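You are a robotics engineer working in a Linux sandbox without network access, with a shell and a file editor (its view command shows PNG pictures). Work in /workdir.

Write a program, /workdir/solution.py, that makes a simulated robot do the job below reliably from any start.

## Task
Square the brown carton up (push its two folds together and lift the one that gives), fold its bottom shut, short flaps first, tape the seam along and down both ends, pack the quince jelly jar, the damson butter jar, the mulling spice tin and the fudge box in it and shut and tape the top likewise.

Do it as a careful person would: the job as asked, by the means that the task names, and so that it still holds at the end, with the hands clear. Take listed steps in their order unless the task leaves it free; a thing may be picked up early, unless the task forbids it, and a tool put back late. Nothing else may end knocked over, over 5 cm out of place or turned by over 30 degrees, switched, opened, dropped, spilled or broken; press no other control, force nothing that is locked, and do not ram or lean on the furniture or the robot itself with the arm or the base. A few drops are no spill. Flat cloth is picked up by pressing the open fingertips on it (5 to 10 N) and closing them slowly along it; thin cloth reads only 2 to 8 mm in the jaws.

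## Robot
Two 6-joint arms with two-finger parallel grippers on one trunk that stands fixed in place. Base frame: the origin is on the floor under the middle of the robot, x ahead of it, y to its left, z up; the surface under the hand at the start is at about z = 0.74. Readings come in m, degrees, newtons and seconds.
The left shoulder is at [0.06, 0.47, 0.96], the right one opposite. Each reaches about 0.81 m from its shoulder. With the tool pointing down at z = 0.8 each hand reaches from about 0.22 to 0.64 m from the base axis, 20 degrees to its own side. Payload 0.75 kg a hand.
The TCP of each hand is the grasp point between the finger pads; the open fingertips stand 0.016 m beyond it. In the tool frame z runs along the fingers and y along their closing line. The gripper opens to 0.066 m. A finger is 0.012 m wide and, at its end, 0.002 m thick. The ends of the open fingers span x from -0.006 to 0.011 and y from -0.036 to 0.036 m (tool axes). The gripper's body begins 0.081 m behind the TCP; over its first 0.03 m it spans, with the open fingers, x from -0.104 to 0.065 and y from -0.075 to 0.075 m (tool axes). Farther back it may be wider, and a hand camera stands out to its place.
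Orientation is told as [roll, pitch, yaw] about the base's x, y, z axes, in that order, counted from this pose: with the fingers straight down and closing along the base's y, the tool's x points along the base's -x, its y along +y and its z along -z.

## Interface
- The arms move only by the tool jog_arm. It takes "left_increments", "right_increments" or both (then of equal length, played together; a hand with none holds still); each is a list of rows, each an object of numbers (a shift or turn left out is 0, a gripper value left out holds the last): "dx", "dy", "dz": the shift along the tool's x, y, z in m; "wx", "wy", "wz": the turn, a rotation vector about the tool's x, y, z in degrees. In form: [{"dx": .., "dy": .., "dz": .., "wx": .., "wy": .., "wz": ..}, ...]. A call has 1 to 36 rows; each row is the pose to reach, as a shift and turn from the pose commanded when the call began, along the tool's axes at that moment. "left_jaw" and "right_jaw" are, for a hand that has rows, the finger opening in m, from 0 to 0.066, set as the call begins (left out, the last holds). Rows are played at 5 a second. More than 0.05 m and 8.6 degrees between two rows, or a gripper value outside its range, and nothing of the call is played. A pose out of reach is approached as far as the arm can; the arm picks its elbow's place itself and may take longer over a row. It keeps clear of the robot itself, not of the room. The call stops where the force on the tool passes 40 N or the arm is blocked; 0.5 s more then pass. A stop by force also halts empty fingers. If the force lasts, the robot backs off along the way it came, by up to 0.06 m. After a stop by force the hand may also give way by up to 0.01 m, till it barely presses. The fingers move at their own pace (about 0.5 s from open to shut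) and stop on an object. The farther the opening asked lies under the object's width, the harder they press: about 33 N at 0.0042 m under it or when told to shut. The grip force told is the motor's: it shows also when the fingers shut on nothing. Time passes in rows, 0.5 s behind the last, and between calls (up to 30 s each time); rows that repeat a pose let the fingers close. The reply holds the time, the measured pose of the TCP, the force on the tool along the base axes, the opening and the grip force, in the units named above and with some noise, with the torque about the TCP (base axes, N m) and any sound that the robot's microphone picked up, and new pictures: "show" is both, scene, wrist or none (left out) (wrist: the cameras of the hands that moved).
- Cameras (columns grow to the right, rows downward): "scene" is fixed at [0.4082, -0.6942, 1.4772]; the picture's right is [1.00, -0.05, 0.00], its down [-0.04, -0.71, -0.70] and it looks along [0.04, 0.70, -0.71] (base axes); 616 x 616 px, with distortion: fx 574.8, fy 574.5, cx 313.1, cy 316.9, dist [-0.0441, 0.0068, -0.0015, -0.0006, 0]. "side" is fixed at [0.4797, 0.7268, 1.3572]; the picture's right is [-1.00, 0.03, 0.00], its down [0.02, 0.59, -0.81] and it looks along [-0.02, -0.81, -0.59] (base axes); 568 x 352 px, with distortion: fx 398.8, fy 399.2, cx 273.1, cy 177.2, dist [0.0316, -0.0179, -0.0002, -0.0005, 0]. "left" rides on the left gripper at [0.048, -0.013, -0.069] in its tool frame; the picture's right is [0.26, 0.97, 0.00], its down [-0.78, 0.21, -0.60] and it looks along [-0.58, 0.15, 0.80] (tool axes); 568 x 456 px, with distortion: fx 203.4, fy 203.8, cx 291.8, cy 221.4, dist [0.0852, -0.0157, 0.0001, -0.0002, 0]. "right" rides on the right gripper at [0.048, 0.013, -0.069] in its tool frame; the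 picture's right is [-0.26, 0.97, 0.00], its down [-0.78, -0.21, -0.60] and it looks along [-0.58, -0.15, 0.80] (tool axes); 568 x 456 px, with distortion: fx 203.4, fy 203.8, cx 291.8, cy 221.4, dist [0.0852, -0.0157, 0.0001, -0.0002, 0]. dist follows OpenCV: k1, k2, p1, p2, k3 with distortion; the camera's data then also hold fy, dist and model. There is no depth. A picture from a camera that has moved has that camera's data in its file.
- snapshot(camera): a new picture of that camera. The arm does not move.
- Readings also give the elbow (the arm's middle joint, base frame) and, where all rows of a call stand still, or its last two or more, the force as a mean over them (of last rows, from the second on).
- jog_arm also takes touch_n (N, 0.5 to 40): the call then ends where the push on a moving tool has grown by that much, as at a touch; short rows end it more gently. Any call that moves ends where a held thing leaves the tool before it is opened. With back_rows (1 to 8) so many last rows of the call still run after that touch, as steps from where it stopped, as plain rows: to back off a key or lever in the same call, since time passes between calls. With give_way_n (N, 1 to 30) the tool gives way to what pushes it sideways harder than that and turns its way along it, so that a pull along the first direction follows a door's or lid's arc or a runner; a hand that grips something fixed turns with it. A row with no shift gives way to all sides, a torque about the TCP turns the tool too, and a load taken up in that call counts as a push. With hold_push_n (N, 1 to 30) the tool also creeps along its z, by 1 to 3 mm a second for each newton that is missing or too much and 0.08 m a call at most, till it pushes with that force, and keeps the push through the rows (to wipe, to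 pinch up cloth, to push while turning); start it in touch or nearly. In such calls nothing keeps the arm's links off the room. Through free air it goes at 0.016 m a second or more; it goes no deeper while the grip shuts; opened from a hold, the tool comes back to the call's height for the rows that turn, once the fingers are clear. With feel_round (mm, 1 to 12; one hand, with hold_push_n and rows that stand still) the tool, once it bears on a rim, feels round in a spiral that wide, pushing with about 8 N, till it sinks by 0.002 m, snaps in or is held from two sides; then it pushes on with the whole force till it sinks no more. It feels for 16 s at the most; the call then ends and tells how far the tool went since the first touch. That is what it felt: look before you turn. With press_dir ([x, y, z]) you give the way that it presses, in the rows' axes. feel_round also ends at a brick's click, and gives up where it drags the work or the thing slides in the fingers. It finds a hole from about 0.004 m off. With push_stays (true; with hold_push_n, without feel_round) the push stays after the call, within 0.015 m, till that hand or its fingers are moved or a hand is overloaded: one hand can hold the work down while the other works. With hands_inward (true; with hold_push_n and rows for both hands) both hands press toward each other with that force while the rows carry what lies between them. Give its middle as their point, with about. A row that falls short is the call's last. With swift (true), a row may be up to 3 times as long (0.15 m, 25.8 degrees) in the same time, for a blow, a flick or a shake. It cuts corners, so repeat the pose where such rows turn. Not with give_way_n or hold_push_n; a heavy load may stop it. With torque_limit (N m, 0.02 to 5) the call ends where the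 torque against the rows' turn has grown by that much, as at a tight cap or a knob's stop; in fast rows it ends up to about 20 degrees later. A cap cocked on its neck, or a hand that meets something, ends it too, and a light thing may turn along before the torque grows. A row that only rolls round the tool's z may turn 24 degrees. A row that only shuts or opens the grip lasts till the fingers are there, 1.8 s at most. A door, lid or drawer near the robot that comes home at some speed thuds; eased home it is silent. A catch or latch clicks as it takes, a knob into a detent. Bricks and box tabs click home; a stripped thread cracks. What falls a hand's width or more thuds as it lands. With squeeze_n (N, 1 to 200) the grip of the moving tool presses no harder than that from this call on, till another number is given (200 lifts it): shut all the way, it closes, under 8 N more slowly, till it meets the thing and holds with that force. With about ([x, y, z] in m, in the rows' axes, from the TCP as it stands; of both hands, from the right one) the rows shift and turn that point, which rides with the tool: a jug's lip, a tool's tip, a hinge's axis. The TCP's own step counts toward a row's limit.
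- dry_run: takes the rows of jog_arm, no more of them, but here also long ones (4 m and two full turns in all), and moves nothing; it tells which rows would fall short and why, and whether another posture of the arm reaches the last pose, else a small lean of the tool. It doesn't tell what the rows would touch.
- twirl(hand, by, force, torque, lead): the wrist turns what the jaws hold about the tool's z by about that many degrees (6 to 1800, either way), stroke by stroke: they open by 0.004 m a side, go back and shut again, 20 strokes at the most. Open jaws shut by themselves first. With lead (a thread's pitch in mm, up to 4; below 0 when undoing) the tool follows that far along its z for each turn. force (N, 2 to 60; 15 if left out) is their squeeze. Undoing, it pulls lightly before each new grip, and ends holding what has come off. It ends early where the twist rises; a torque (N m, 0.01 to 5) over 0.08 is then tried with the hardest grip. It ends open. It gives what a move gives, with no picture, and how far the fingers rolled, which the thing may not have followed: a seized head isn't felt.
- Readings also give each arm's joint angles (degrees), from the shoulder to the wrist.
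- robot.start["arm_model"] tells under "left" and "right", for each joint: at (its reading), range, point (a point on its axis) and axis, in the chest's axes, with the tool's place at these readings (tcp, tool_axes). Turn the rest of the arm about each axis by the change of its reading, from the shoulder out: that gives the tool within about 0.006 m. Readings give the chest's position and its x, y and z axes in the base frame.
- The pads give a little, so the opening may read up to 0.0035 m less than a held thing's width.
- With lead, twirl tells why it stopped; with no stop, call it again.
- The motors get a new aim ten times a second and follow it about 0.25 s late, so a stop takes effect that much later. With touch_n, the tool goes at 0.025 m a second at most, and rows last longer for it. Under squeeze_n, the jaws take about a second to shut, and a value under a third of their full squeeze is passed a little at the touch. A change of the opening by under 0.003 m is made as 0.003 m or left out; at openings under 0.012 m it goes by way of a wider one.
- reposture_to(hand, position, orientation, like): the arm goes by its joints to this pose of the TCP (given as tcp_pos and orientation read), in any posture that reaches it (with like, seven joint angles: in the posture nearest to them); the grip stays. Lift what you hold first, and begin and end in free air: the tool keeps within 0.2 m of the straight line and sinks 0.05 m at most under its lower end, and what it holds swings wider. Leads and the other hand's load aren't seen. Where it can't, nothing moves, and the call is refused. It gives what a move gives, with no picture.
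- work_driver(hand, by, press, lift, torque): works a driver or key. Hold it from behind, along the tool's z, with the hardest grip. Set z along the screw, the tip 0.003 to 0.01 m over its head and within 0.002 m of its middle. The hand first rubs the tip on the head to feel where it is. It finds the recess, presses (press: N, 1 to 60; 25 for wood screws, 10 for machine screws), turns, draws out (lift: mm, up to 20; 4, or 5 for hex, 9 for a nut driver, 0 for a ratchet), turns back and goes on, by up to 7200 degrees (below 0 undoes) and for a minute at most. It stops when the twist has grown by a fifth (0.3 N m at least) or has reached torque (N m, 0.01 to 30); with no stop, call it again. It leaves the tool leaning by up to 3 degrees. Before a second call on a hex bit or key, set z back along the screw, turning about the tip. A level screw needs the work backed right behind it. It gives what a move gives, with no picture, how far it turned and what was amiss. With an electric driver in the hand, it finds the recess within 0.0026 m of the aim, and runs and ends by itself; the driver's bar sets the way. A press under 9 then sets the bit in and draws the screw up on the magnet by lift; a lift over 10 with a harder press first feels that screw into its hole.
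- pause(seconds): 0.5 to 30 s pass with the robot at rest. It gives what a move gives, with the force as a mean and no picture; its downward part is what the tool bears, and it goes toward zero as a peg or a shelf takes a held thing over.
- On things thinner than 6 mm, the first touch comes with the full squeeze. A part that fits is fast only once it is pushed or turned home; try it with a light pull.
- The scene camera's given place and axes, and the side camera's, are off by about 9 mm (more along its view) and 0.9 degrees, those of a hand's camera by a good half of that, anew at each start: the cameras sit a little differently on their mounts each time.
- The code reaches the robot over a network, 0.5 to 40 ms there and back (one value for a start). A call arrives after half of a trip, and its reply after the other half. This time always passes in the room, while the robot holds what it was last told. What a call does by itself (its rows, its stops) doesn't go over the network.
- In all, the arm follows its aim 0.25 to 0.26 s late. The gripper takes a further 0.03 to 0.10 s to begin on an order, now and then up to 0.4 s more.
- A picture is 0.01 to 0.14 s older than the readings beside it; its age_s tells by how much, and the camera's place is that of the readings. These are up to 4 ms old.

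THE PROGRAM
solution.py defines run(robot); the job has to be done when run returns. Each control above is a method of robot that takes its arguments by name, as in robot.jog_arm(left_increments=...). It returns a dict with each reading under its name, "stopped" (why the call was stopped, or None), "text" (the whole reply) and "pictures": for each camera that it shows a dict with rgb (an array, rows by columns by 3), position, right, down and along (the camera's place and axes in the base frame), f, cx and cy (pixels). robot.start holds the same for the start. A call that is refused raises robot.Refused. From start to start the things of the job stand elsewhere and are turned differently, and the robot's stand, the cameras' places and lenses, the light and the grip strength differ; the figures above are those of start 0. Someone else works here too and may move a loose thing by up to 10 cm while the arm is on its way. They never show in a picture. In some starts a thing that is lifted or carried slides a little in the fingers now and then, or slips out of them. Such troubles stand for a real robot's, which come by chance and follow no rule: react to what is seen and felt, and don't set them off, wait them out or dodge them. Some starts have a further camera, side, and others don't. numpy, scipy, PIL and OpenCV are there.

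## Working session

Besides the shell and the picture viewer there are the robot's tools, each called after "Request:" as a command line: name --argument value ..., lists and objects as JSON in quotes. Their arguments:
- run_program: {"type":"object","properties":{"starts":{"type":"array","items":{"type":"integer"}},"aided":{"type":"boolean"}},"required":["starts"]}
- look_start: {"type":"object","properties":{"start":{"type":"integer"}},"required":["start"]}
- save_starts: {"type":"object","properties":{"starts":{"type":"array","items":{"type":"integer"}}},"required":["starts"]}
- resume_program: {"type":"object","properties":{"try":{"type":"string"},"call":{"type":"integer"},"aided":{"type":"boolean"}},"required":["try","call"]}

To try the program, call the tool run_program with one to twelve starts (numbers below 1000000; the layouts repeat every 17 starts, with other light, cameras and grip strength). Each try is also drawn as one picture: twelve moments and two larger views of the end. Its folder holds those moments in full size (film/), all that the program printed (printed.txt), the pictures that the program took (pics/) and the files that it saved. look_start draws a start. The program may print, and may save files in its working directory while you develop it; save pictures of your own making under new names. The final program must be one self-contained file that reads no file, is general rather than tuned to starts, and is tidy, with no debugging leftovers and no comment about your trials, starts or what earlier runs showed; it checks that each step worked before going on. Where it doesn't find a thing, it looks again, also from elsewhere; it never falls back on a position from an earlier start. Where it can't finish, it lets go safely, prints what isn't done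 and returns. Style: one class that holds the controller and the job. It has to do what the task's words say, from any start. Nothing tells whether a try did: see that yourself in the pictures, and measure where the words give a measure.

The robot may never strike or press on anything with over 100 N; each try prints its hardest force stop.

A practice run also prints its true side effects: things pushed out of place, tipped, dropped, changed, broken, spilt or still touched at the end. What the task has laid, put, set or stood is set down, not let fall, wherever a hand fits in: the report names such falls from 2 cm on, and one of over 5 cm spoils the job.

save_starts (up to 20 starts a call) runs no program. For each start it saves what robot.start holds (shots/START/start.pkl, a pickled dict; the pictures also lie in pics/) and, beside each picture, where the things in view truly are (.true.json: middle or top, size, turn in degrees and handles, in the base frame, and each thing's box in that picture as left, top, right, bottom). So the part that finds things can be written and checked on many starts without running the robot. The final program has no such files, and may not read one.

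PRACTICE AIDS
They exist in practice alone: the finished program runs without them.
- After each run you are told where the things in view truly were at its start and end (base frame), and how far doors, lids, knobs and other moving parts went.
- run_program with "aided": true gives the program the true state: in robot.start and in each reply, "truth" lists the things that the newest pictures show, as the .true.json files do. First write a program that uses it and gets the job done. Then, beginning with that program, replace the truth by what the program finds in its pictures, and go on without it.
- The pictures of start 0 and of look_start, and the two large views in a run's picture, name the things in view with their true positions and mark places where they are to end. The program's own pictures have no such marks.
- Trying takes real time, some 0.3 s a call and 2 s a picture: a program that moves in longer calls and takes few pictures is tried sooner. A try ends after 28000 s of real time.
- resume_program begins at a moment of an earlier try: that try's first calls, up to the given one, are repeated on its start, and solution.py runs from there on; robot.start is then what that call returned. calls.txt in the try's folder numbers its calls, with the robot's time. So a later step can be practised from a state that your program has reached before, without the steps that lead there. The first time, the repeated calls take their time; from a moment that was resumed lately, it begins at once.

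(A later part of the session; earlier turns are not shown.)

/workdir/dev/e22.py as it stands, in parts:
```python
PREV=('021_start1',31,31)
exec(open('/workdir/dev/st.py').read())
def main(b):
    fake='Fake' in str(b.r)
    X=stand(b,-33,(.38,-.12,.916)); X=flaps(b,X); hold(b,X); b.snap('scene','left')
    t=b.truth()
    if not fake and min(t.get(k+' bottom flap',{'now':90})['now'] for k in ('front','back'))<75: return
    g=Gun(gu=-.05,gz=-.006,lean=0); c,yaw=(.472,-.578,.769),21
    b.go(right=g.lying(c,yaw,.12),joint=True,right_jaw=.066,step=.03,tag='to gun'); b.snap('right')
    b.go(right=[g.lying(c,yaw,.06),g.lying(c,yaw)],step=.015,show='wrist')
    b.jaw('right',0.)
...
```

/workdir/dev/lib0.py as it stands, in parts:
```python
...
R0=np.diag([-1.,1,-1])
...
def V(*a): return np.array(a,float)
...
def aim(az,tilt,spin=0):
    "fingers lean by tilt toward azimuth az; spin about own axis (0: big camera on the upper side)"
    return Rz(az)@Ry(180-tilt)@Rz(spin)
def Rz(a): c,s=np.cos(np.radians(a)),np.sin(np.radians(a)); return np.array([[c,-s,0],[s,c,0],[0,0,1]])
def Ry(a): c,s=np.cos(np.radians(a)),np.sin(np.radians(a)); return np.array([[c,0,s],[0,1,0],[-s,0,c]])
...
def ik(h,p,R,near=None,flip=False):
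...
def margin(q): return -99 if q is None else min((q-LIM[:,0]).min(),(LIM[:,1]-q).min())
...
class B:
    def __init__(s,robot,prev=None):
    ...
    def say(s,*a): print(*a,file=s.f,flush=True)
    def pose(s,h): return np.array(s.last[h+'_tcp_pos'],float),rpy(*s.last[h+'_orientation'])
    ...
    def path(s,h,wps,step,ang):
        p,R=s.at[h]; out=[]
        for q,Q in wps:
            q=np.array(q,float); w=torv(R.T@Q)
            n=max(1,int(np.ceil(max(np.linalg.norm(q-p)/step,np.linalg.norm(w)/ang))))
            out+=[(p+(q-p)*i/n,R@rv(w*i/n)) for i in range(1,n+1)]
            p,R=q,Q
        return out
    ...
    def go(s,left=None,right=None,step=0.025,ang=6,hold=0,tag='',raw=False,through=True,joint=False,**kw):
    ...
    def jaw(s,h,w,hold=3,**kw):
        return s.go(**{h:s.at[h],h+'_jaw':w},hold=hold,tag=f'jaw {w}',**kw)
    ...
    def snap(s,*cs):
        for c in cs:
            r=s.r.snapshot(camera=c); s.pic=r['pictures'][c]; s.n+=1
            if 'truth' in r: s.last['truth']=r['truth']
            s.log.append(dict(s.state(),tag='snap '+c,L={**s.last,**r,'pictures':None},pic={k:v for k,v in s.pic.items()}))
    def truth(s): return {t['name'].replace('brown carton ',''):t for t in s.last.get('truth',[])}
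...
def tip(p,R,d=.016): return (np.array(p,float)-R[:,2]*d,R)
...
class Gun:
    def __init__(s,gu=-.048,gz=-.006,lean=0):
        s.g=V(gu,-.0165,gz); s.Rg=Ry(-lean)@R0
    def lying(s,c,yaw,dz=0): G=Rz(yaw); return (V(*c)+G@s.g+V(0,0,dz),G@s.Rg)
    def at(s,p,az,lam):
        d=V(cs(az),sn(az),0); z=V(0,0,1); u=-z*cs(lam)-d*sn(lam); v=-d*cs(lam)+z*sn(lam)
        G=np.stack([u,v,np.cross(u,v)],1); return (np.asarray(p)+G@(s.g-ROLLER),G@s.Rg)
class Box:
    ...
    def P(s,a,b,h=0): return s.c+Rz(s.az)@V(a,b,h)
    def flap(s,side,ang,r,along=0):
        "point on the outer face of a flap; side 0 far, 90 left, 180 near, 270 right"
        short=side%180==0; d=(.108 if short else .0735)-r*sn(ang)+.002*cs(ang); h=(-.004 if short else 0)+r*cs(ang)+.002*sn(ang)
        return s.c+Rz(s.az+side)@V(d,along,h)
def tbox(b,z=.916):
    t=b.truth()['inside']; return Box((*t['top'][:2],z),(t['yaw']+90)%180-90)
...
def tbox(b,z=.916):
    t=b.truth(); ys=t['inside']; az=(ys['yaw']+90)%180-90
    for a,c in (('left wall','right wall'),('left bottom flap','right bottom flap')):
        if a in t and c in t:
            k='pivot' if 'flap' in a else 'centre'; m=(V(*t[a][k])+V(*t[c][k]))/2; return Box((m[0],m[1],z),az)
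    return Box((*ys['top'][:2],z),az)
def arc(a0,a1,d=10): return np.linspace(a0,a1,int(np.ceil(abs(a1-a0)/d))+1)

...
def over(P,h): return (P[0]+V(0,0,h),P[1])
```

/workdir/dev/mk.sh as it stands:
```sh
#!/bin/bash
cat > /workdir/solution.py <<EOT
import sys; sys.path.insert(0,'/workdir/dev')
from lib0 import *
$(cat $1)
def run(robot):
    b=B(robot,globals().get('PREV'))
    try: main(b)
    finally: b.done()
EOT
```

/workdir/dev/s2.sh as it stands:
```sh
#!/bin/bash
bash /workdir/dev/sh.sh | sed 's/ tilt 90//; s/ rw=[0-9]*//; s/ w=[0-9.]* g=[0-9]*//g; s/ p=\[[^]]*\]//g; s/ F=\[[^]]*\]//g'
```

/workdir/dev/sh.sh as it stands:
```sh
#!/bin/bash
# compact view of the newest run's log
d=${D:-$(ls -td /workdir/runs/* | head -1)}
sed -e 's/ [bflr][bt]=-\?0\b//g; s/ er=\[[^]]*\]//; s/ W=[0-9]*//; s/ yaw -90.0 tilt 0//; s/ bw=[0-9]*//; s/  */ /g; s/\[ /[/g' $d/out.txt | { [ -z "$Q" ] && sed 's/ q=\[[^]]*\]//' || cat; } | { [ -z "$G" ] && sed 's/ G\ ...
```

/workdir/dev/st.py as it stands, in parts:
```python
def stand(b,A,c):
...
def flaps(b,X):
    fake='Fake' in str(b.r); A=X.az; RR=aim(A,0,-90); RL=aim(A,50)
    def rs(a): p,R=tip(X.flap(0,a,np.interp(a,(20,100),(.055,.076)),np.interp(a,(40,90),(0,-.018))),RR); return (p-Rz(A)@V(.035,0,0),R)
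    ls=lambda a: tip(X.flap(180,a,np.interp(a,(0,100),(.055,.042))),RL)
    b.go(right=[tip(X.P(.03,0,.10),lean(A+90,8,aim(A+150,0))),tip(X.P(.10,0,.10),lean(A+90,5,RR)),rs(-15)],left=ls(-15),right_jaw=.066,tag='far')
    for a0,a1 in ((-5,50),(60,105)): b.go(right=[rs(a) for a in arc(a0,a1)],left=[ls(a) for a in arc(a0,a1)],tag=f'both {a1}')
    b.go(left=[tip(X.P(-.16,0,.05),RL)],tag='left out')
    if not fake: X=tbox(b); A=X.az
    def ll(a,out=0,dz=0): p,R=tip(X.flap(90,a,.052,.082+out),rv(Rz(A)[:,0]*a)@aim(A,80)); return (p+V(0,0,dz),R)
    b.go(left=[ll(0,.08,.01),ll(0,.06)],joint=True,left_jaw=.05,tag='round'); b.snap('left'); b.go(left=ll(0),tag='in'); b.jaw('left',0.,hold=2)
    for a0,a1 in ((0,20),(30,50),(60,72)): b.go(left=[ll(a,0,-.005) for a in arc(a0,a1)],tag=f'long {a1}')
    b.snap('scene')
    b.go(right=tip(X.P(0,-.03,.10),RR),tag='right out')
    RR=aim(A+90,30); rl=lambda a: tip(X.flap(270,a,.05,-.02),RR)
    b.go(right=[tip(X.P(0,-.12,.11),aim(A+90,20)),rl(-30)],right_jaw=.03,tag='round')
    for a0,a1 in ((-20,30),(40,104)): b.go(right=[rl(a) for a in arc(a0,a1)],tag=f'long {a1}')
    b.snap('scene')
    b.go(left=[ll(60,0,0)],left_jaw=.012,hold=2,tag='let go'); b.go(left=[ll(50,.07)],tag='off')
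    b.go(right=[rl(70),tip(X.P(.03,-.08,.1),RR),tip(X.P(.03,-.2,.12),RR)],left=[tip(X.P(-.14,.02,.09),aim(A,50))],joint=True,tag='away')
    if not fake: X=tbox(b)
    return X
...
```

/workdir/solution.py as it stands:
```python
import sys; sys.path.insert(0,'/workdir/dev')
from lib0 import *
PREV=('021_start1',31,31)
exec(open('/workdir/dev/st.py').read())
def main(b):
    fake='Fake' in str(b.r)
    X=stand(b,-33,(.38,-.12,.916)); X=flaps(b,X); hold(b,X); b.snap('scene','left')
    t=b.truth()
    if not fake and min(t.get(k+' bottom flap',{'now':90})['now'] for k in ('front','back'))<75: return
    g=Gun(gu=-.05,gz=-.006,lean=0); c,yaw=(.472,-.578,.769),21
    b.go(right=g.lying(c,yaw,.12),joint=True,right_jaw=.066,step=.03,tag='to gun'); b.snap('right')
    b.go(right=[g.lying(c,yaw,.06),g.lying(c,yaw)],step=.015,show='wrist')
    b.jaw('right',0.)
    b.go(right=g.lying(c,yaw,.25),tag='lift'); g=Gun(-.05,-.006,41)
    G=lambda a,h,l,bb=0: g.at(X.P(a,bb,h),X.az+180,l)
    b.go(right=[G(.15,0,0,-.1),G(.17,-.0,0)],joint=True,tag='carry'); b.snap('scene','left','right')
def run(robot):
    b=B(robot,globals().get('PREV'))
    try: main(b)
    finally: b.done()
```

View /tmp/m.png

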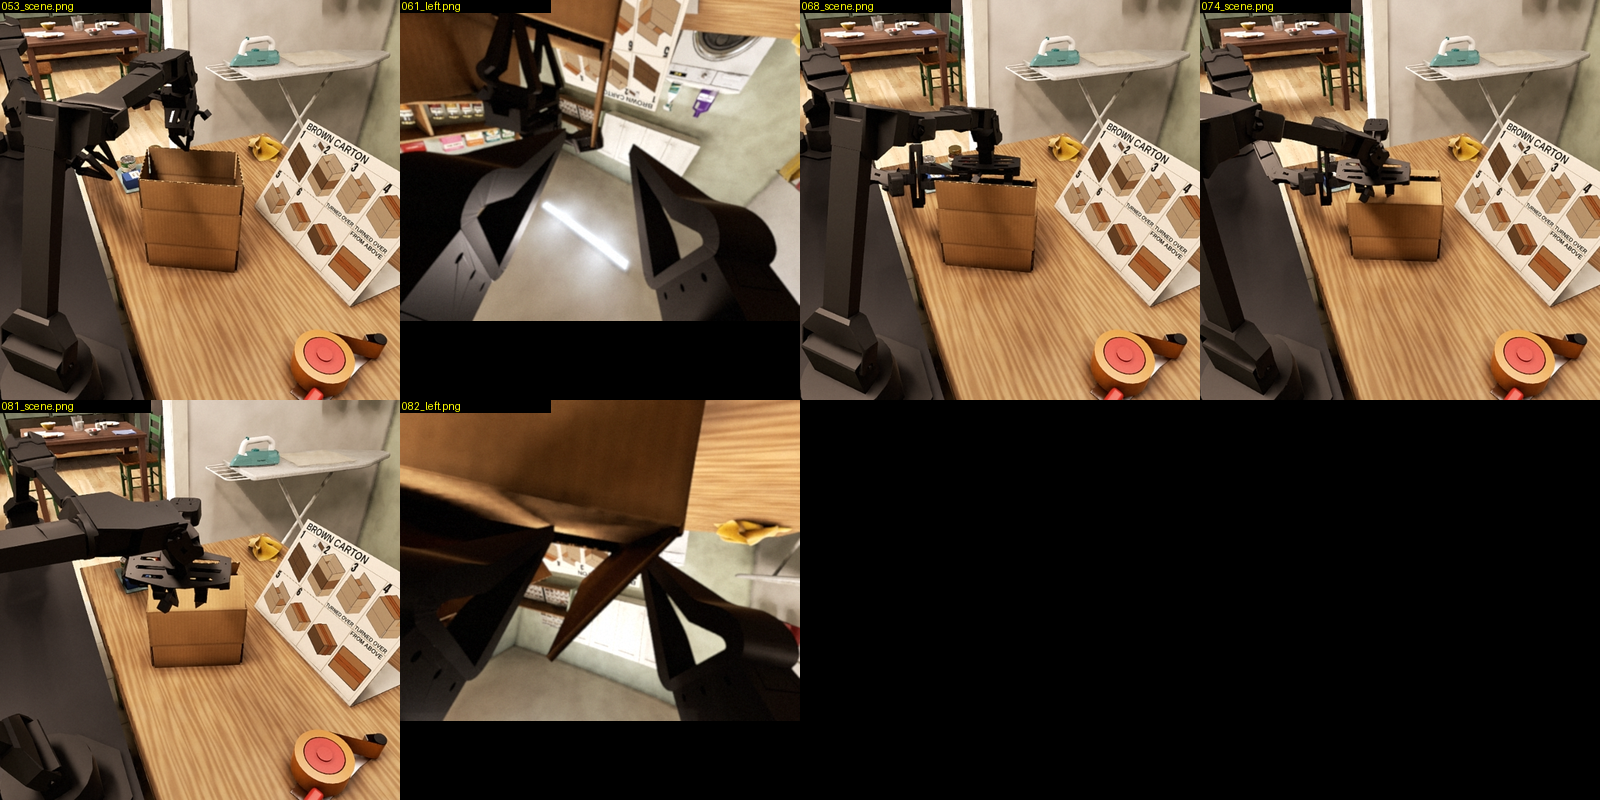

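```bash
cd /workdir; cat > dev/e23.py <<'EOF'
PREV=('029_start1',59,59)
def main(b):
    fake='Fake' in str(b.r)
    X=tbox(b); A=X.az; RR=aim(A+90,30); R=aim(A,50)
    b.go(right=tip(X.P(.04,-.018,-.012),RR),left=[tip(X.P(-.13,.03,.09),R),tip(X.P(-.07,.02,.07),R)],joint=True,left_jaw=.066,tag='over')
    b.go(left=[tip(X.P(-.07,.012,.03),R),tip(X.P(-.07,-.004,-.018),R)],step=.015,tag='hold')
    b.go(right=[tip(X.P(.04,-.03,.06),RR),tip(X.P(.04,-.2,.12),RR)],tag='away'); b.snap('scene','left')
    t=b.truth()
    if not fake and min(t.get(k+' bottom flap',{'now':90})['now'] for k in ('front','back'))<70: return
    X=tbox(b)
    g=Gun(gu=-.05,gz=-.006,lean=0); c,yaw=(.472,-.578,.769),21
    b.go(right=g.lying(c,yaw,.12),joint=True,right_jaw=.066,step=.03,tag='to gun'); b.snap('right')
    b.go(right=[g.lying(c,yaw,.06),g.lying(c,yaw)],step=.015,show='wrist')
    b.jaw('right',0.)
    b.go(right=g.lying(c,yaw,.25),tag='lift'); g=Gun(-.05,-.006,41)
    G=lambda a,h,l,bb=0: g.at(X.P(a,bb,h),X.az+180,l)
    b.go(right=[G(.15,0,0,-.1),G(.16,-.0,0)],joint=True,tag='carry'); b.snap('scene','left')
    b.go(right=[G(.16,-.05,0),G(.135,-.05,0)],step=.015,tag='near')
    for a in (.122,.112): b.go(right=G(a,-.05,0),step=.01,tag=f'press {a}')
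    b.snap('scene')
    b.go(right=G(.112,-.005,0),step=.008,tag='up'); b.snap('scene')
    b.go(right=[G(.108,.006,5),G(.09,.006,15)],step=.008,tag='edge'); b.snap('scene','left')
    b.go(right=G(.02,.004,20),step=.01,tag='along'); b.snap('scene','left')
    RL=aim(A-70,55)
    b.go(left=[tip(X.P(-.09,0,.06),R),tip(X.P(-.12,.10,.10),aim(A-30,30)),tip(X.P(-.03,.09,.06),RL)],joint=True,tag='aside'); b.snap('scene','left')
    b.go(left=tip(X.P(-.03,.055,-.008),RL),left_jaw=.02,step=.015,tag='press')
    b.go(right=[G(-.04,.004,25),G(-.10,.004,40)],step=.01,tag='along'); b.snap('scene','left')
    b.go(right=[G(-.116,-.005,45),G(-.116,-.05,50)],step=.008,tag='down'); b.snap('scene')
    for l in (35,20): b.go(right=G(-.116,-.05,l),step=.008,tag=f'cut {l}'); b.snap('scene')
    b.go(right=G(-.17,-.03,30),step=.01,tag='off'); b.snap('scene')
    b.go(right=G(-.15,.12,30),left=tip(X.P(-.03,.13,.15),aim(A-70,40)),step=.02,tag='up'); b.snap('scene','left')
EOF
bash dev/mk.sh dev/e23.py; python dev/fake.py 1 | tail -30; grep FAST /tmp/fk/out.txt; tail -n +22 /tmp/fk/out.txt | grep -o ' [lr] p=.*' | sed 's/ e=[^q]*/ /'
```

```text
 r p=[ 0.612 -0.189  1.117] q=[ 17  33  44  37  69 129]
 r p=[ 0.586 -0.179  1.083] q=[ 19  25  65  40  56 121]
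 r p=[ 0.574 -0.173  1.082] q=[ 20  23  68  40  54 121]
 r p=[ 0.566 -0.169  1.081] q=[ 21  21  71  40  53 121]
 r p=[ 0.566 -0.169  1.123] q=[ 21  22  61  37  60 128]
 r p=[ 0.5   -0.139  1.135] q=[ 32   7  81  23  42 131]
 r p=[ 0.423 -0.101  1.128] q=[ 45  -1  93   4  33 149]
 l p=[ 0.452 -0.004  0.996] q=[  37   35   68 -123  -57   96]
 l p=[ 0.435 -0.036  0.923] q=[  41   41   71 -117  -49   89]Traceback (most recent call last):
  File "/workdir/dev/fake.py", line 41, in <module>
    g=runpy.run_path('/workdir/solution.py'); r=Fake(g.get('PREV')); g['run'](r); print('ok, sim s',round(r.L['time']-r.t0))
                                                                     ~~~~~~~~^^^
  File "/workdir/solution.py", line 36, in run
    try: main(b)
         ~~~~^^^
  File "/workdir/solution.py", line 29, in main
    b.go(right=[G(-.04,.004,25),G(-.10,.004,40)],step=.01,tag='along'); b.snap('scene','left')
    ~~~~^^^^^^^^^^^^^^^^^^^^^^^^^^^^^^^^^^^^^^^^^^^^^^^^^^^^^^^^^^^^^^
  File "/workdir/dev/lib0.py", line 114, in go
    if margin(q2)<0: raise RuntimeError(f'{h} out of reach {p} {torpy(R)} {q2}')
                     ^^^^^^^^^^^^^^^^^^^^^^^^^^^^^^^^^^^^^^^^^^^^^^^^^^^^^^^^^^^
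RuntimeError: right out of reach [ 0.3576 -0.0651  1.1077] [ 35.4041  43.1569 -90.0725] [ 58.2481  -2.2921  99.1238 -21.9136  32.446  175.7334]
```

```bash
cd /workdir; cat > /tmp/s.py <<'EOF'
import sys; sys.path.insert(0,'/workdir/dev')
from lib0 import *
g=Gun(-.05,-.006,41)
def test(A,c,flip,lmax=50):
    X=Box(c,A); Q=[]
    W=[(.16,-.05,0),(.12,-.05,0),(.12,.01,0),(.09,.012,15),(0,.012,20),(-.1,.012,lmax-10),(-.12,-.05,lmax),(-.12,-.05,20),(-.17,-.03,30),(-.17,.08,30)]
    for a,h,l in W:
        q=ik('right',*g.at(X.P(a,0,h),A+180,l),flip=flip)
        if q is None: return -99,None
        if Q: q=Q[-1]+(q-Q[-1]+180)%360-180
        Q.append(q)
    Q=np.array(Q); return min(min(margin(q) for q in Q),np.abs(Q[:,4]).min()-10,Q[:,2].min()-25),Q
for z in (.916,.845):
  for flip in (0,1):
    print('z',z,'flip',flip)
    for c in ((.33,-.1),(.38,-.05),(.38,-.12),(.38,-.2),(.43,-.12)):
        print(c,[int(test(A,(*c,z),flip)[0]) for A in range(30,-101,-10)])
print(list(range(30,-101,-10)))
print(test(-26,(.44,-.11,.916),0)[1].round()); print(test(-60,(.38,-.12,.916),1)[1].round());print(test(0,(.38,-.12,.916),0)[1].round())
EOF
python /tmp/s.py
```

```text
z 0.916 flip 0
(0.33, -0.1) [-99, -99, -56, -61, -61, -58, -55, -56, -99, -99, -99, -99, -99, -99]
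(0.38, -0.05) [-99, -99, -99, -99, -57, -53, -48, -47, -99, -99, -99, -99, -99, -99]
(0.38, -0.12) [-99, -99, -99, -59, -60, -59, -56, -52, -56, -99, -99, -99, -99, -99]
(0.38, -0.2) [-99, -99, -8, -49, -59, -62, -62, -60, -58, -63, -99, -99, -99, -99]
(0.43, -0.12) [-99, -99, -99, -99, -99, -58, -54, -50, -50, -99, -99, -99, -99, -99]
z 0.916 flip 1
(0.33, -0.1) [-99, -99, -95, -91, -86, -80, -76, -72, -99, -99, -99, -99, -99, -99]
(0.38, -0.05) [-99, -99, -99, -99, -89, -82, -76, -71, -99, -99, -99, -99, -99, -99]
(0.38, -0.12) [-99, -99, -99, -97, -90, -84, -79, -74, -71, -99, -99, -99, -99, -99]
(0.38, -0.2) [-99, -99, -59, -86, -88, -85, -81, -76, -73, -70, -99, -99, -99, -99]
(0.43, -0.12) [-99, -99, -99, -99, -99, -88, -81, -76, -72, -99, -99, -99, -99, -99]
z 0.845 flip 0
(0.33, -0.1) [-99, -38, -393, -85, -79, -73, -67, -70, -71, -99, -99, -99, -99, -99]
(0.38, -0.05) [-99, -99, -99, -86, -76, -67, -59, -60, -99, -99, -99, -99, -99, -99]
(0.38, -0.12) [-99, -99, -99, -89, -82, -75, -69, -66, -68, -70, -99, -99, -99, -99]
(0.38, -0.2) [-99, -99, -163, -379, -85, -82, -77, -72, -74, -76, -77, -99, -99, -99]
(0.43, -0.12) [-99, -99, -99, -99, -85, -76, -69, -61, -63, -99, -99, -99, -99, -99]
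z 0.845 flip 1
(0.33, -0.1) [-99, -86, -213, -108, -97, -87, -80, -74, -71, -99, -99, -99, -99, -99]
(0.38, -0.05) [-99, -99, -99, -119, -102, -90, -81, -74, -99, -99, -99, -99, -99, -99]
(0.38, -0.12) [-99, -99, -99, -120, -105, -94, -85, -78, -73, -70, -99, -99, -99, -99]
(0.38, -0.2) [-99, -99, -343, -199, -104, -96, -88, -81, -76, -71, -69, -99, -99, -99]
(0.43, -0.12) [-99, -99, -99, -99, -116, -101, -89, -81, -74, -99, -99, -99, -99, -99]
[30, 20, 10, 0, -10, -20, -30, -40, -50, -60, -70, -80, -90, -100]
[[ 16.  33.  56.  40.  60. 122.]
 [ 20.  26.  68.  40.  55. 122.]
 [ 20.  26.  55.  36.  64. 130.]
 [ 31.  10.  79.  23.  44. 131.]
 [ 47.   0.  93.   0.  35. 154.]
 [ 80.   1. 101. -59.  45. 208.]
 [ 89.  11. 107. -79.  52. 230.]
 [ 67.  -1. 106. -33.  28. 196.]
 [ 83.   3. 101. -54.  43. 215.]
 [ 83.   1.  82. -41.  57. 195.]]Traceback (most recent call last):
  File "/tmp/s.py", line 19, in <module>
    print(test(-26,(.44,-.11,.916),0)[1].round()); print(test(-60,(.38,-.12,.916),1)[1].round());print(test(0,(.38,-.12,.916),0)[1].round())
                                                         ^^^^^^^^^^^^^^^^^^^^^^^^^^^^^^^^^^^^
AttributeError: 'NoneType' object has no attribute 'round'
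```

```bash
cd /workdir; python - <<'EOF'
s=open('dev/lib0.py').read()
s=s.replace("""    def __init__(s,gu=-.048,gz=-.006,lean=0):
        s.g=V(gu,-.0165,gz); s.Rg=Ry(-lean)@R0""","""    def __init__(s,gu=-.048,gz=-.006,lean=0,spin=0):
        s.g=V(gu,-.0165,gz); s.Rg=Ry(-lean)@R0@Rz(spin)""")
open('dev/lib0.py','w').write(s)
EOF
cat > /tmp/s.py <<'EOF'
import sys; sys.path.insert(0,'/workdir/dev')
from lib0 import *
def test(A,c,flip,lmax=50):
    X=Box(c,A); Q=[]
    W=[(.16,-.05,0),(.12,-.05,0),(.12,.01,0),(.09,.012,15),(0,.012,20),(-.1,.012,lmax-10),(-.12,-.05,lmax),(-.12,-.05,20),(-.17,-.03,30),(-.15,.05,30)]
    for a,h,l in W:
        q=ik('right',*g.at(X.P(a,0,h),A+180,l),flip=flip)
        if q is None: return -99,None
        if Q: q=Q[-1]+(q-Q[-1]+180)%360-180
        Q.append(q)
    Q=np.array(Q); return min(min(margin(q) for q in Q),np.abs(Q[:,4]).min()-10,Q[:,2].min()-25),Q
for ln in (45,60):
  g=Gun(-.05,-.006,ln,180)
  for z in (.916,.845):
    print('z',z,'lean',ln)
    for c in ((.33,-.1),(.38,-.05),(.38,-.12),(.38,-.2),(.43,-.12)):
        print(c,[int(test(A,(*c,z),0)[0]) for A in range(10,-81,-10)])
print(list(range(10,-81,-10)))
print(test(-26,(.44,-.11,.916),0)[1])
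EOF
python /tmp/s.py
```

```text
z 0.916 lean 45
(0.33, -0.1) [-4, 17, 21, 29, 31, 27, 10, -99, -99, -99]
(0.38, -0.05) [-99, -99, 3, 26, 34, 12, -99, -99, -99, -99]
(0.38, -0.12) [-99, -10, 17, 23, 31, 31, 22, -99, -99, -99]
(0.38, -0.2) [-99, 18, 20, 22, 28, 32, 30, 24, 11, -99]
(0.43, -0.12) [-99, -99, -99, 19, 27, 33, 19, -99, -99, -99]
z 0.845 lean 45
(0.33, -0.1) [8, 2, 9, 16, 18, 15, 9, -99, -99, -99]
(0.38, -0.05) [-99, -99, 7, 16, 21, 18, -99, -99, -99, -99]
(0.38, -0.12) [-99, 4, 3, 12, 18, 19, 13, 8, -99, -99]
(0.38, -0.2) [6, 12, 4, 9, 15, 18, 18, 11, 7, -99]
(0.43, -0.12) [-99, -99, 2, 7, 17, 20, 16, 4, -99, -99]
z 0.916 lean 60
(0.33, -0.1) [-99, -4, 20, 33, 32, 4, -99, -99, -99, -99]
(0.38, -0.05) [-99, -99, -99, -99, 7, -99, -99, -99, -99, -99]
(0.38, -0.12) [-99, -99, -99, 17, 32, 18, -99, -99, -99, -99]
(0.38, -0.2) [-99, -99, 18, 31, 42, 37, 29, 4, -99, -99]
(0.43, -0.12) [-99, -99, -99, -99, 7, 15, -99, -99, -99, -99]
z 0.845 lean 60
(0.33, -0.1) [-3, 22, 30, 37, 36, 24, -99, -99, -99, -99]
(0.38, -0.05) [-99, -99, -99, 22, 28, -99, -99, -99, -99, -99]
(0.38, -0.12) [-99, -99, 21, 32, 40, 30, 13, -99, -99, -99]
(0.38, -0.2) [0, 20, 24, 29, 35, 38, 34, 23, -99, -99]
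(0.43, -0.12) [-99, -99, -99, 12, 31, 30, 7, -99, -99, -99]
[10, 0, -10, -20, -30, -40, -50, -60, -70, -80]
None
```

```bash
cd /workdir; python - <<'EOF'
s=open('dev/st.py').read()
i=s.index("    RR=aim(A+90,30); rl="); 
s=s[:i]+'''    RR=aim(A+90,30); rl=lambda a: tip(X.flap(270,a,np.interp(a,(30,90),(.055,.068)),-.02),RR)
    b.go(right=[tip(X.P(0,-.12,.11),aim(A+90,20)),rl(-30)],right_jaw=.03,tag='round')
    for a0,a1 in ((-20,30),(40,102)): b.go(right=[rl(a) for a in arc(a0,a1)],tag=f'long {a1}')
    b.go(left=[ll(60,0,0)],left_jaw=.012,hold=2,tag='let go'); b.go(left=[ll(50,.07)],tag='off')
    if not fake: b.snap('scene'); X=tbox(b); A=X.az
    R=aim(A,50)
    b.go(right=tip(X.P(.04,-.016,-.012),RR),left=[tip(X.P(-.13,.03,.09),R),tip(X.P(-.07,.02,.07),R)],joint=True,left_jaw=.066,tag='over')
    b.go(left=[tip(X.P(-.07,.012,.03),R),tip(X.P(-.07,-.004,-.018),R)],step=.015,tag='hold')
    b.go(right=[tip(X.P(.04,-.03,.06),RR),tip(X.P(.04,-.2,.12),RR)],tag='away'); b.snap('scene','left')
    return X if fake else tbox(b)
def fetch(b):
    fake='Fake' in str(b.r)
    g=Gun(-.05,-.006,0,180); c,yaw=(.472,-.578,.769),21
    b.go(right=g.lying(c,yaw,.12),joint=True,right_jaw=.066,step=.03,tag='to gun'); b.snap('right')
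    b.go(right=[g.lying(c,yaw,.06),g.lying(c,yaw)],step=.015,show='wrist')
    b.jaw('right',0.)
    b.go(right=g.lying(c,yaw,.25),tag='lift'); b.snap('scene','right')
    t=b.truth().get('red tape gun'); b.say(t,b.pose('right'))
    return Gun(-.05,-.006,t['tilt'] if t and not fake else 52,180)
'''
open('dev/st.py','w').write(s)
s=open('dev/e23.py').read()
s=s[s.index("    G=lambda"):]
s='''PREV=('021_start1',31,31)
exec(open('/workdir/dev/st.py').read())
def main(b):
    fake='Fake' in str(b.r)
    X=stand(b,-33,(.345,-.14,.916)); X=flaps(b,X); A=X.az; R=aim(A,50)
    t=b.truth()
    if not fake and min(t.get(k+' bottom flap',{'now':90})['now'] for k in ('front','back'))<70: return
    g=fetch(b)
    if fake: X=Box((.385,-.14,.916),-28)
'''+s.replace("G(-.15,.12,30)","G(-.16,.04,30)")
open('dev/e23.py','w').write(s)
EOF
bash dev/mk.sh dev/e23.py; python dev/fake.py 1 | tail -30; grep FAST /tmp/fk/out.txt; tail -n 42 /tmp/fk/out.txt | grep -o ' [lr] p=.*' | sed 's/ e=[^q]*/ /'
```

```text
ok, sim s 114
 r p=[ 0.533 -0.213  1.075] q=[ 20  15  75  28  61 -51]
 r p=[ 0.522 -0.207  1.075] q=[ 21  14  78  28  59 -50]
 r p=[ 0.513 -0.202  1.074] q=[ 22  12  80  27  58 -49]
 r p=[ 0.513 -0.201  1.118] q=[ 22  13  70  25  67 -45]
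 r p=[ 0.448 -0.17   1.129] q=[ 36   0  87   7  52 -34]
 r p=[ 0.372 -0.13   1.123] q=[ 51  -6  96 -11  48 -14]
 l p=[ 0.406 -0.035  0.995] q=[  42   35   68 -123  -59   95]
 l p=[ 0.387 -0.066  0.923] q=[  46   41   70 -118  -51   89]
 r p=[ 0.212 -0.041  1.092] q=[ 89   2  97 -53  66  29]
 r p=[ 0.172 -0.022  1.014] q=[ 97  13 102 -65  69  44]
 r p=[ 0.211 -0.045  1.053] q=[ 88   1 104 -52  58  36]
 r p=[ 0.254 -0.067  1.068] q=[ 74  -5 105 -32  47  20]
 r p=[ 0.177 -0.022  1.073] q=[ 91   4  95 -46  63  34]
 l p=[0.423 0.    1.087] q=[  41   37   38 -146  -83  121]
 r p=[ 0.187 -0.033  1.154] q=[ 90   0  84 -42  72  23]
```

Request:
resume_program --try "021_start1" --call 31 --aided true

```text
start 1: the program ran to its end; ended at 111 s after 33 calls; force stops 0; side effects: none; picture: runs/030_start1/film.png
truly, at the start (base frame, m): brown carton middle [0.42, -0.14, 0.742], turned -90.0 degrees; quince jelly jar middle [0.458, 0.311, 0.784], turned -84.0 degrees; brown carton inside top [0.375, -0.14, 0.818], turned -90.0 degrees; damson butter jar middle [0.459, 0.221, 0.784], turned -84.0 degrees; mulling spice tin middle [0.358, 0.31, 0.773], turned -98.0 degrees; fudge box middle [0.359, 0.22, 0.766], turned -87.0 degrees; brown carton left bottom flap middle [0.335, -0.105, 0.748], turned to 0.0 degrees (shut 90.0, open 0.0); brown carton front bottom flap middle [0.331, -0.14, 0.742], turned to 0.0 degrees (shut 90.0, open 0.0); preserves board middle [0.409, 0.265, 0.744], turned -90.0 degrees; brown carton left wall middle [0.42, -0.105, 0.748], turned to 2.0 degrees (shut 90.0, open 0.0); brown carton back bottom flap middle [0.331, -0.29, 0.751], turned to 0.0 degrees (shut 90.0, open 0.0); brown carton right bottom flap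 middle [0.335, -0.325, 0.744], turned to -0.0 degrees (shut 90.0, open 0.0); brown carton back wall middle [0.42, -0.29, 0.751], turned to 178.0 degrees (shut 90.0, open 0.0); brown carton left top flap middle [0.505, -0.105, 0.748], turned to 0.0 degrees (shut 90.0, open 0.0); brown carton front top flap middle [0.509, -0.14, 0.742], turned to 0.0 degrees (shut 90.0, open 0.0); brown carton right wall middle [0.42, -0.325, 0.744], turned to 2.0 degrees (shut 90.0, open 0.0)
truly, at the end (base frame, m): brown carton middle [0.424, -0.215, 0.866], turned -27.0 degrees; quince jelly jar middle [0.458, 0.311, 0.784], turned -84.0 degrees; damson butter jar middle [0.459, 0.221, 0.784], turned -84.0 degrees; mulling spice tin middle [0.358, 0.31, 0.773], turned -98.0 degrees; fudge box middle [0.359, 0.22, 0.766], turned -87.0 degrees; brown carton left wall middle [0.358, -0.094, 0.866], turned to 92.1 degrees (shut 90.0, open 0.0); brown carton left bottom flap middle [0.392, -0.11, 0.914], turned to 88.3 degrees (shut 90.0, open 0.0); brown carton left top flap middle [0.358, -0.094, 0.782], turned to -0.1 degrees (shut 90.0, open 0.0); brown carton front bottom flap middle [0.438, -0.188, 0.941], turned to 51.5 degrees (shut 90.0, open 0.0); brown carton back bottom flap middle [0.479, -0.097, 0.947], turned to 39.1 degrees (shut 90.0, open 0.0); brown carton back wall middle [0.49, -0.076, 0.866], turned to 87.9 degrees (shut 90.0, open 0.0); brown carton front top flap middle [0.424, -0.215, 0.778], turned to 0.2 degrees (shut 90.0, open 0.0); brown carton back top flap middle [0.49, -0.076, 0.778], turned to 0.3 degrees (shut 90.0, open 0.0); brown carton right bottom flap middle [0.522, -0.18, 0.914], turned to 88.6 degrees (shut 90.0, open 0.0); brown carton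 right wall middle [0.556, -0.197, 0.866], turned to 92.1 degrees (shut 90.0, open 0.0); brown carton right top flap middle [0.556, -0.197, 0.782], turned to -0.0 degrees (shut 90.0, open 0.0)
truly, parts that move: brown carton left bottom flap turns from 90 (shut) to 0 (open) degrees: 0 at the start, -0.1 to 102.7 on the way, 88.3 at the end; brown carton front bottom flap turns from 90 (shut) to 0 (open) degrees: 0 at the start, -3.1 to 90.3 on the way, 51.5 at the end; brown carton left wall turns from 90 (shut) to 0 (open) degrees: 2 at the start, 2 to 109.6 on the way, 92.1 at the end; brown carton back bottom flap turns from 90 (shut) to 0 (open) degrees: 0 at the start, -0.2 to 70.8 on the way, 39.1 at the end; brown carton right bottom flap turns from 90 (shut) to 0 (open) degrees: -0 at the start, -0 to 98.8 on the way, 88.6 at the end; brown carton back wall turns from 90 (shut) to 0 (open) degrees: 178 at the start, 70.4 to 178 on the way, 87.9 at the end; brown carton left top flap turns from 90 (shut) to 0 (open) degrees: 0 at the start, -0.1 to 0 on the way, -0.1 at the end; brown carton front top flap turns from 90 (shut) to 0 (open) degrees: 0 at the start, -6.7 to 2.6 on the way, 0.2 at the end
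```

```bash
cd /workdir; G=1 C=330 bash dev/s2.sh | sed 's/G\[0.472, -0.578, 0.769\] yaw 21.0 tilt 0//; s/ [bflr]t=-\?[0-9]//g' | grep -v FAST | tail -n +9; python dev/mont.py n=5 w=400 scene
```

```text
[39] out t=72.4 C[0.342, -0.228, 0.866] yaw -32.0 lb=1 lw=97  | r e=[-1 2 -2] |box [0.3742 -0.1586 0.916 ] -32.0
[41] far t=77.0 C[0.342, -0.228, 0.866] yaw -32.0 lb=1 lw=97  | l e=[-1 1 1] | r e=[0 -1 2]
[42] both 50 t=79.0 C[0.335, -0.226, 0.866] yaw -32.0 lb=52 lw=92 rb=47  | l e=[-7 -3 5] | r e=[6 -5 2]
[43] both 105 t=80.7 C[0.334, -0.227, 0.866] yaw -33.0 fb=-1 lb=100 lw=92 rb=99  | l e=[0 -3 10] | r e=[3 -1 4]
[44] left out t=82.2 C[0.334, -0.227, 0.866] yaw -33.0 fb=-1 lb=102 lw=92 rb=97  | l e=[1 0 -3]
[45] round t=84.2 C[0.334, -0.227, 0.866] yaw -33.0 fb=-1 lb=102 lw=92 rb=97  | l e=[-1 0 0]
[47] in t=85.3 C[0.334, -0.228, 0.866] yaw -33.0 fb=-1 lb=102 lw=92 rb=97  | l e=[-1 1 0]
[48] jaw 0.0 t=86.8 C[0.334, -0.226, 0.866] yaw -33.0 fb=-2 lb=102 lw=92 rb=97  | l e=[-3 -3 -1]
[49] long 20 t=88.3 C[0.334, -0.226, 0.866] yaw -33.0 bb=16 fb=-2 lb=102 lw=92 rb=97  | l e=[-3 -2 5]
[50] long 50 t=90.1 C[0.334, -0.225, 0.867] yaw -32.0 bb=44 fb=-2 lb=102 lw=92 rb=97  | l e=[-5 -4 5]
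[51] long 72 t=91.8 C[0.334, -0.224, 0.867] yaw -32.0 bb=64 fb=-3 lb=103 lw=92 rb=97  | l e=[-5 -4 5]
[53] right out t=93.3 C[0.335, -0.219, 0.867] yaw -32.0 tilt 88 bb=68 fb=-1 lb=89 lw=91 rb=88  | r e=[0 -1 -2]
[54] round t=95.3 C[0.335, -0.219, 0.867] yaw -32.0 tilt 88 bb=69 fb=-1 lb=89 lw=91 rb=88  | r e=[1 0 2]
[55] long 30 t=97.0 C[0.352, -0.21, 0.867] yaw -30.0 tilt 89 bb=70 fb=12 lb=89 lw=91 rb=88  | r e=[-2 -4 -3]
[56] long 102 t=99.1 C[0.361, -0.203, 0.866] yaw -28.0 bb=71 fb=79 lb=89 lw=91 rb=89  | r e=[5 1 26]
[57] let go t=101.2 C[0.362, -0.202, 0.866] yaw -28.0 bb=63 fb=79 lb=89 lw=91 rb=89  | l e=[14 11 -13]
[58] off t=102.3 C[0.362, -0.201, 0.866] yaw -27.0 bb=39 fb=90 lb=90 lw=91 rb=90  | l e=[1 -1 -4]
[60] over t=105.7 C[0.426, -0.205, 0.866] yaw -28.0 bb=39 fb=90 lb=90 lw=92 rb=90  | l e=[-2 1 0] | r e=[-1 9 19]
[61] hold t=107.6 C[0.426, -0.205, 0.866] yaw -28.0 bb=39 fb=90 lb=90 lw=92 rb=90  | l e=[0 1 1]
[62] away t=110.5 C[0.424, -0.215, 0.866] yaw -27.0 bb=39 fb=52 lb=88 lw=92 rb=89  | r e=[0 1 0]
4
```

View /tmp/m.png

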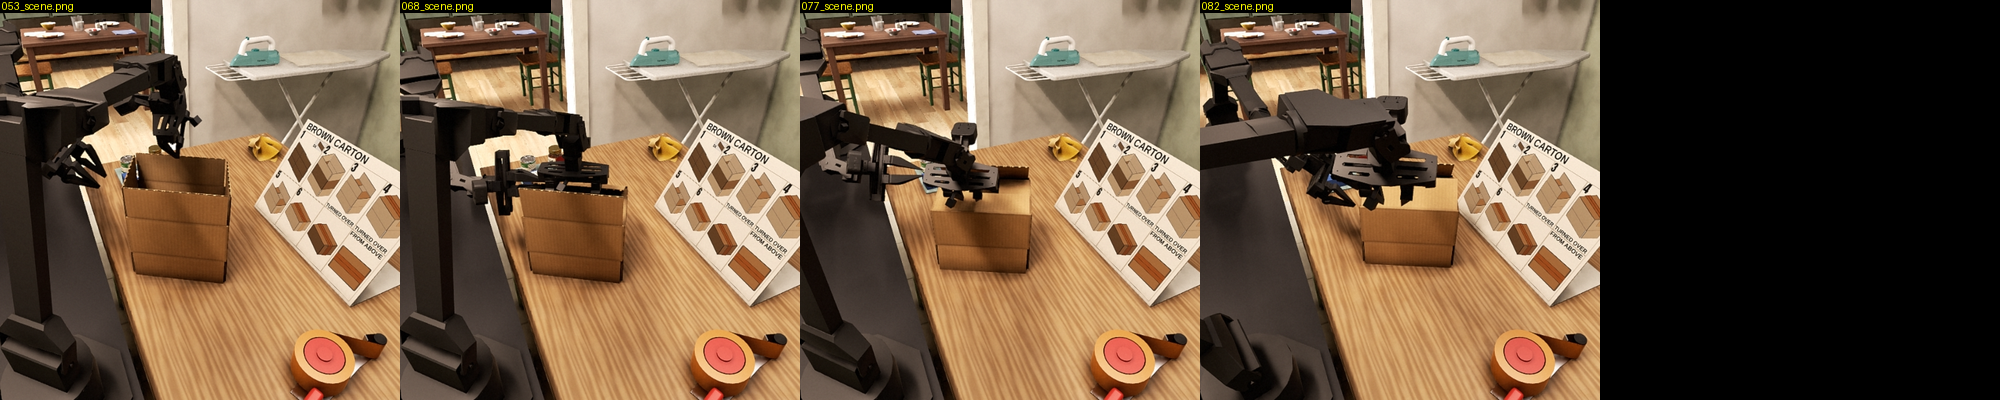

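```bash
cd /workdir; python - <<'EOF'
s=open('dev/st.py').read()
s=s.replace("(.055,.068)),-.02),RR)","(.055,.066)),.025),RR)").replace("((-20,30),(40,102))","((-20,30),(40,88))")
s=s.replace("b.go(right=[tip(X.P(0,-.12,.11),aim(A+90,20)),rl(-30)]","b.go(right=[tip(X.P(.02,-.12,.11),aim(A+90,20)),rl(-30)]")
s=s.replace("b.go(left=[ll(50,.07)],tag='off')","b.go(left=[ll(50,.07)],right=[rl(88)]*3+[rl(100)],tag='off')")
s=s.replace("b.go(right=tip(X.P(.04,-.016,-.012),RR),left=[tip(X.P(-.13,.03,.09),R),tip(X.P(-.07,.02,.07),R)]","b.go(left=[tip(X.P(-.13,.03,.09),R),tip(X.P(-.075,.02,.07),R)]")
s=s.replace("tip(X.P(-.07,.012,.03),R),tip(X.P(-.07,-.004,-.018),R)","tip(X.P(-.075,.012,.03),R),tip(X.P(-.075,-.004,-.018),R)")
s=s.replace("b.go(right=[tip(X.P(.04,-.03,.06),RR),tip(X.P(.04,-.2,.12),RR)]","b.go(right=[over(b.at['right'],.07),tip(X.P(.04,-.2,.12),RR)]")
open('dev/st.py','w').write(s)
EOF
bash dev/mk.sh dev/e23.py; python dev/fake.py 1 | tail -30
```

```text
ok, sim s 114
```

Request:
resume_program --try "021_start1" --call 31 --aided true

```text
start 1: the program ran to its end; ended at 109 s after 33 calls; force stops 1, the hardest at 40 N; side effects: none; picture: runs/031_start1/film.png
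truly, at the start (base frame, m): brown carton middle [0.42, -0.14, 0.742], turned -90.0 degrees; quince jelly jar middle [0.458, 0.311, 0.784], turned -84.0 degrees; brown carton inside top [0.375, -0.14, 0.818], turned -90.0 degrees; damson butter jar middle [0.459, 0.221, 0.784], turned -84.0 degrees; mulling spice tin middle [0.358, 0.31, 0.773], turned -98.0 degrees; fudge box middle [0.359, 0.22, 0.766], turned -87.0 degrees; brown carton left bottom flap middle [0.335, -0.105, 0.748], turned to 0.0 degrees (shut 90.0, open 0.0); brown carton front bottom flap middle [0.331, -0.14, 0.742], turned to 0.0 degrees (shut 90.0, open 0.0); preserves board middle [0.409, 0.265, 0.744], turned -90.0 degrees; brown carton left wall middle [0.42, -0.105, 0.748], turned to 2.0 degrees (shut 90.0, open 0.0); brown carton back bottom flap middle [0.331, -0.29, 0.751], turned to 0.0 degrees (shut 90.0, open 0.0); brown carton right bottom flap middle [0.335, -0.325, 0.744], turned to -0.0 degrees (shut 90.0, open 0.0); brown carton back wall middle [0.42, -0.29, 0.751], turned to 178.0 degrees (shut 90.0, open 0.0); brown carton left top flap middle [0.505, -0.105, 0.748], turned to 0.0 degrees (shut 90.0, open 0.0); brown carton front top flap middle [0.509, -0.14, 0.742], turned to 0.0 degrees (shut 90.0, open 0.0); brown carton right wall middle [0.42, -0.325, 0.744], turned to 2.0 degrees (shut 90.0, open 0.0)
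truly, at the end (base frame, m): brown carton middle [0.403, -0.183, 0.866], turned -7.0 degrees; quince jelly jar middle [0.458, 0.311, 0.784], turned -84.0 degrees; brown carton inside top [0.412, -0.107, 0.911], turned -7.0 degrees; damson butter jar middle [0.459, 0.221, 0.784], turned -84.0 degrees; mulling spice tin middle [0.358, 0.31, 0.773], turned -98.0 degrees; fudge box middle [0.359, 0.22, 0.766], turned -87.0 degrees; brown carton left bottom flap middle [0.339, -0.098, 0.916], turned to 85.5 degrees (shut 90.0, open 0.0); brown carton back bottom flap middle [0.419, -0.053, 0.948], turned to 37.2 degrees (shut 90.0, open 0.0); brown carton left wall middle [0.301, -0.093, 0.866], turned to 89.9 degrees (shut 90.0, open 0.0); brown carton front bottom flap middle [0.405, -0.165, 0.951], turned to 29.0 degrees (shut 90.0, open 0.0); brown carton back wall middle [0.422, -0.031, 0.866], turned to 90.1 degrees (shut 90.0, open 0.0); brown carton right bottom flap middle [0.486, -0.116, 0.916], turned to 85.6 degrees (shut 90.0, open 0.0); brown carton left top flap middle [0.301, -0.093, 0.782], turned to -0.1 degrees (shut 90.0, open 0.0); brown carton back top flap middle [0.421, -0.031, 0.778], turned to 0.6 degrees (shut 90.0, open 0.0); brown carton right wall middle [0.523, -0.12, 0.866], turned to 89.9 degrees (shut 90.0, open 0.0); brown carton front top flap middle [0.403, -0.183, 0.778], turned to 0.3 degrees (shut 90.0, open 0.0)
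truly, parts that move: brown carton left bottom flap turns from 90 (shut) to 0 (open) degrees: 0 at the start, -0.1 to 100.4 on the way, 85.5 at the end; brown carton front bottom flap turns from 90 (shut) to 0 (open) degrees: 0 at the start, -3.7 to 62.2 on the way, 29 at the end; brown carton left wall turns from 90 (shut) to 0 (open) degrees: 2 at the start, 2 to 109.6 on the way, 89.9 at the end; brown carton back bottom flap turns from 90 (shut) to 0 (open) degrees: 0 at the start, 0 to 70 on the way, 37.2 at the end; brown carton right bottom flap turns from 90 (shut) to 0 (open) degrees: -0 at the start, -0 to 104.3 on the way, 85.6 at the end; brown carton back wall turns from 90 (shut) to 0 (open) degrees: 178 at the start, 70.4 to 178 on the way, 90.1 at the end; brown carton left top flap turns from 90 (shut) to 0 (open) degrees: 0 at the start, -0.1 to 0 on the way, -0.1 at the end; brown carton front top flap turns from 90 (shut) to 0 (open) degrees: 0 at the start, -7.2 to 2.2 on the way, 0.3 at the end
```

```bash
cd /workdir; G=1 C=330 bash dev/s2.sh | sed 's/G\[0.472, -0.578, 0.769\] yaw 21.0 tilt 0//; s/ [bflr]t=-\?[0-9]//g' | grep -v FAST | tail -n +21; python dev/mont.py n=5 w=400 $(ls -d $(ls -td runs/* | head -1)/pics/*scene.png | tail -n +4)
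```

```text
[54] round t=94.9 C[0.331, -0.218, 0.867] yaw -32.0 tilt 88 bb=69 fb=-1 lb=89 lw=92 rb=88  | r e=[0 1 1]
[55] long 30 t=96.7 C[0.354, -0.209, 0.866] yaw -27.0 tilt 89 bb=70 fb=8 lb=89 lw=92 rb=88  | r e=[-1 -4 -3]
[56] long 88 t=98.4 C[0.394, -0.19, 0.866] yaw -13.0 bb=70 fb=51 lb=89 lw=92 rb=88  | r e=[6 -5 11]
[57] let go t=99.9 C[0.395, -0.185, 0.866] yaw -11.0 bb=60 fb=48 lb=88 lw=90 rb=88  | l e=[3 2 -1]
[58] off t=101.3 C[0.396, -0.177, 0.866] yaw -10.0 bb=39 fb=45 lb=86 lw=90 rb=87  | l e=[1 1 -4] | r e=[7 4 23]
[60] over t=104.9 C[0.396, -0.177, 0.866] yaw -10.0 bb=39 fb=46 lb=86 lw=90 rb=87  | l e=[-2 1 1]
[61] hold t=106.6 stopped in row 7 (left hand): the force on the tool passed its limit at 40 N (the readings are from after the stop); the commanded pose is now the measured one C[0.403, -0.19, 0.866] yaw -6.0 bb=39 fb=62 lb=88 lw=90 rb=88  | l e=[8 14 49]
[62] away t=108.9 C[0.403, -0.183, 0.866] yaw -7.0 bb=37 fb=29 lb=86 lw=90 rb=86  | r e=[-3 5 4]
1
```

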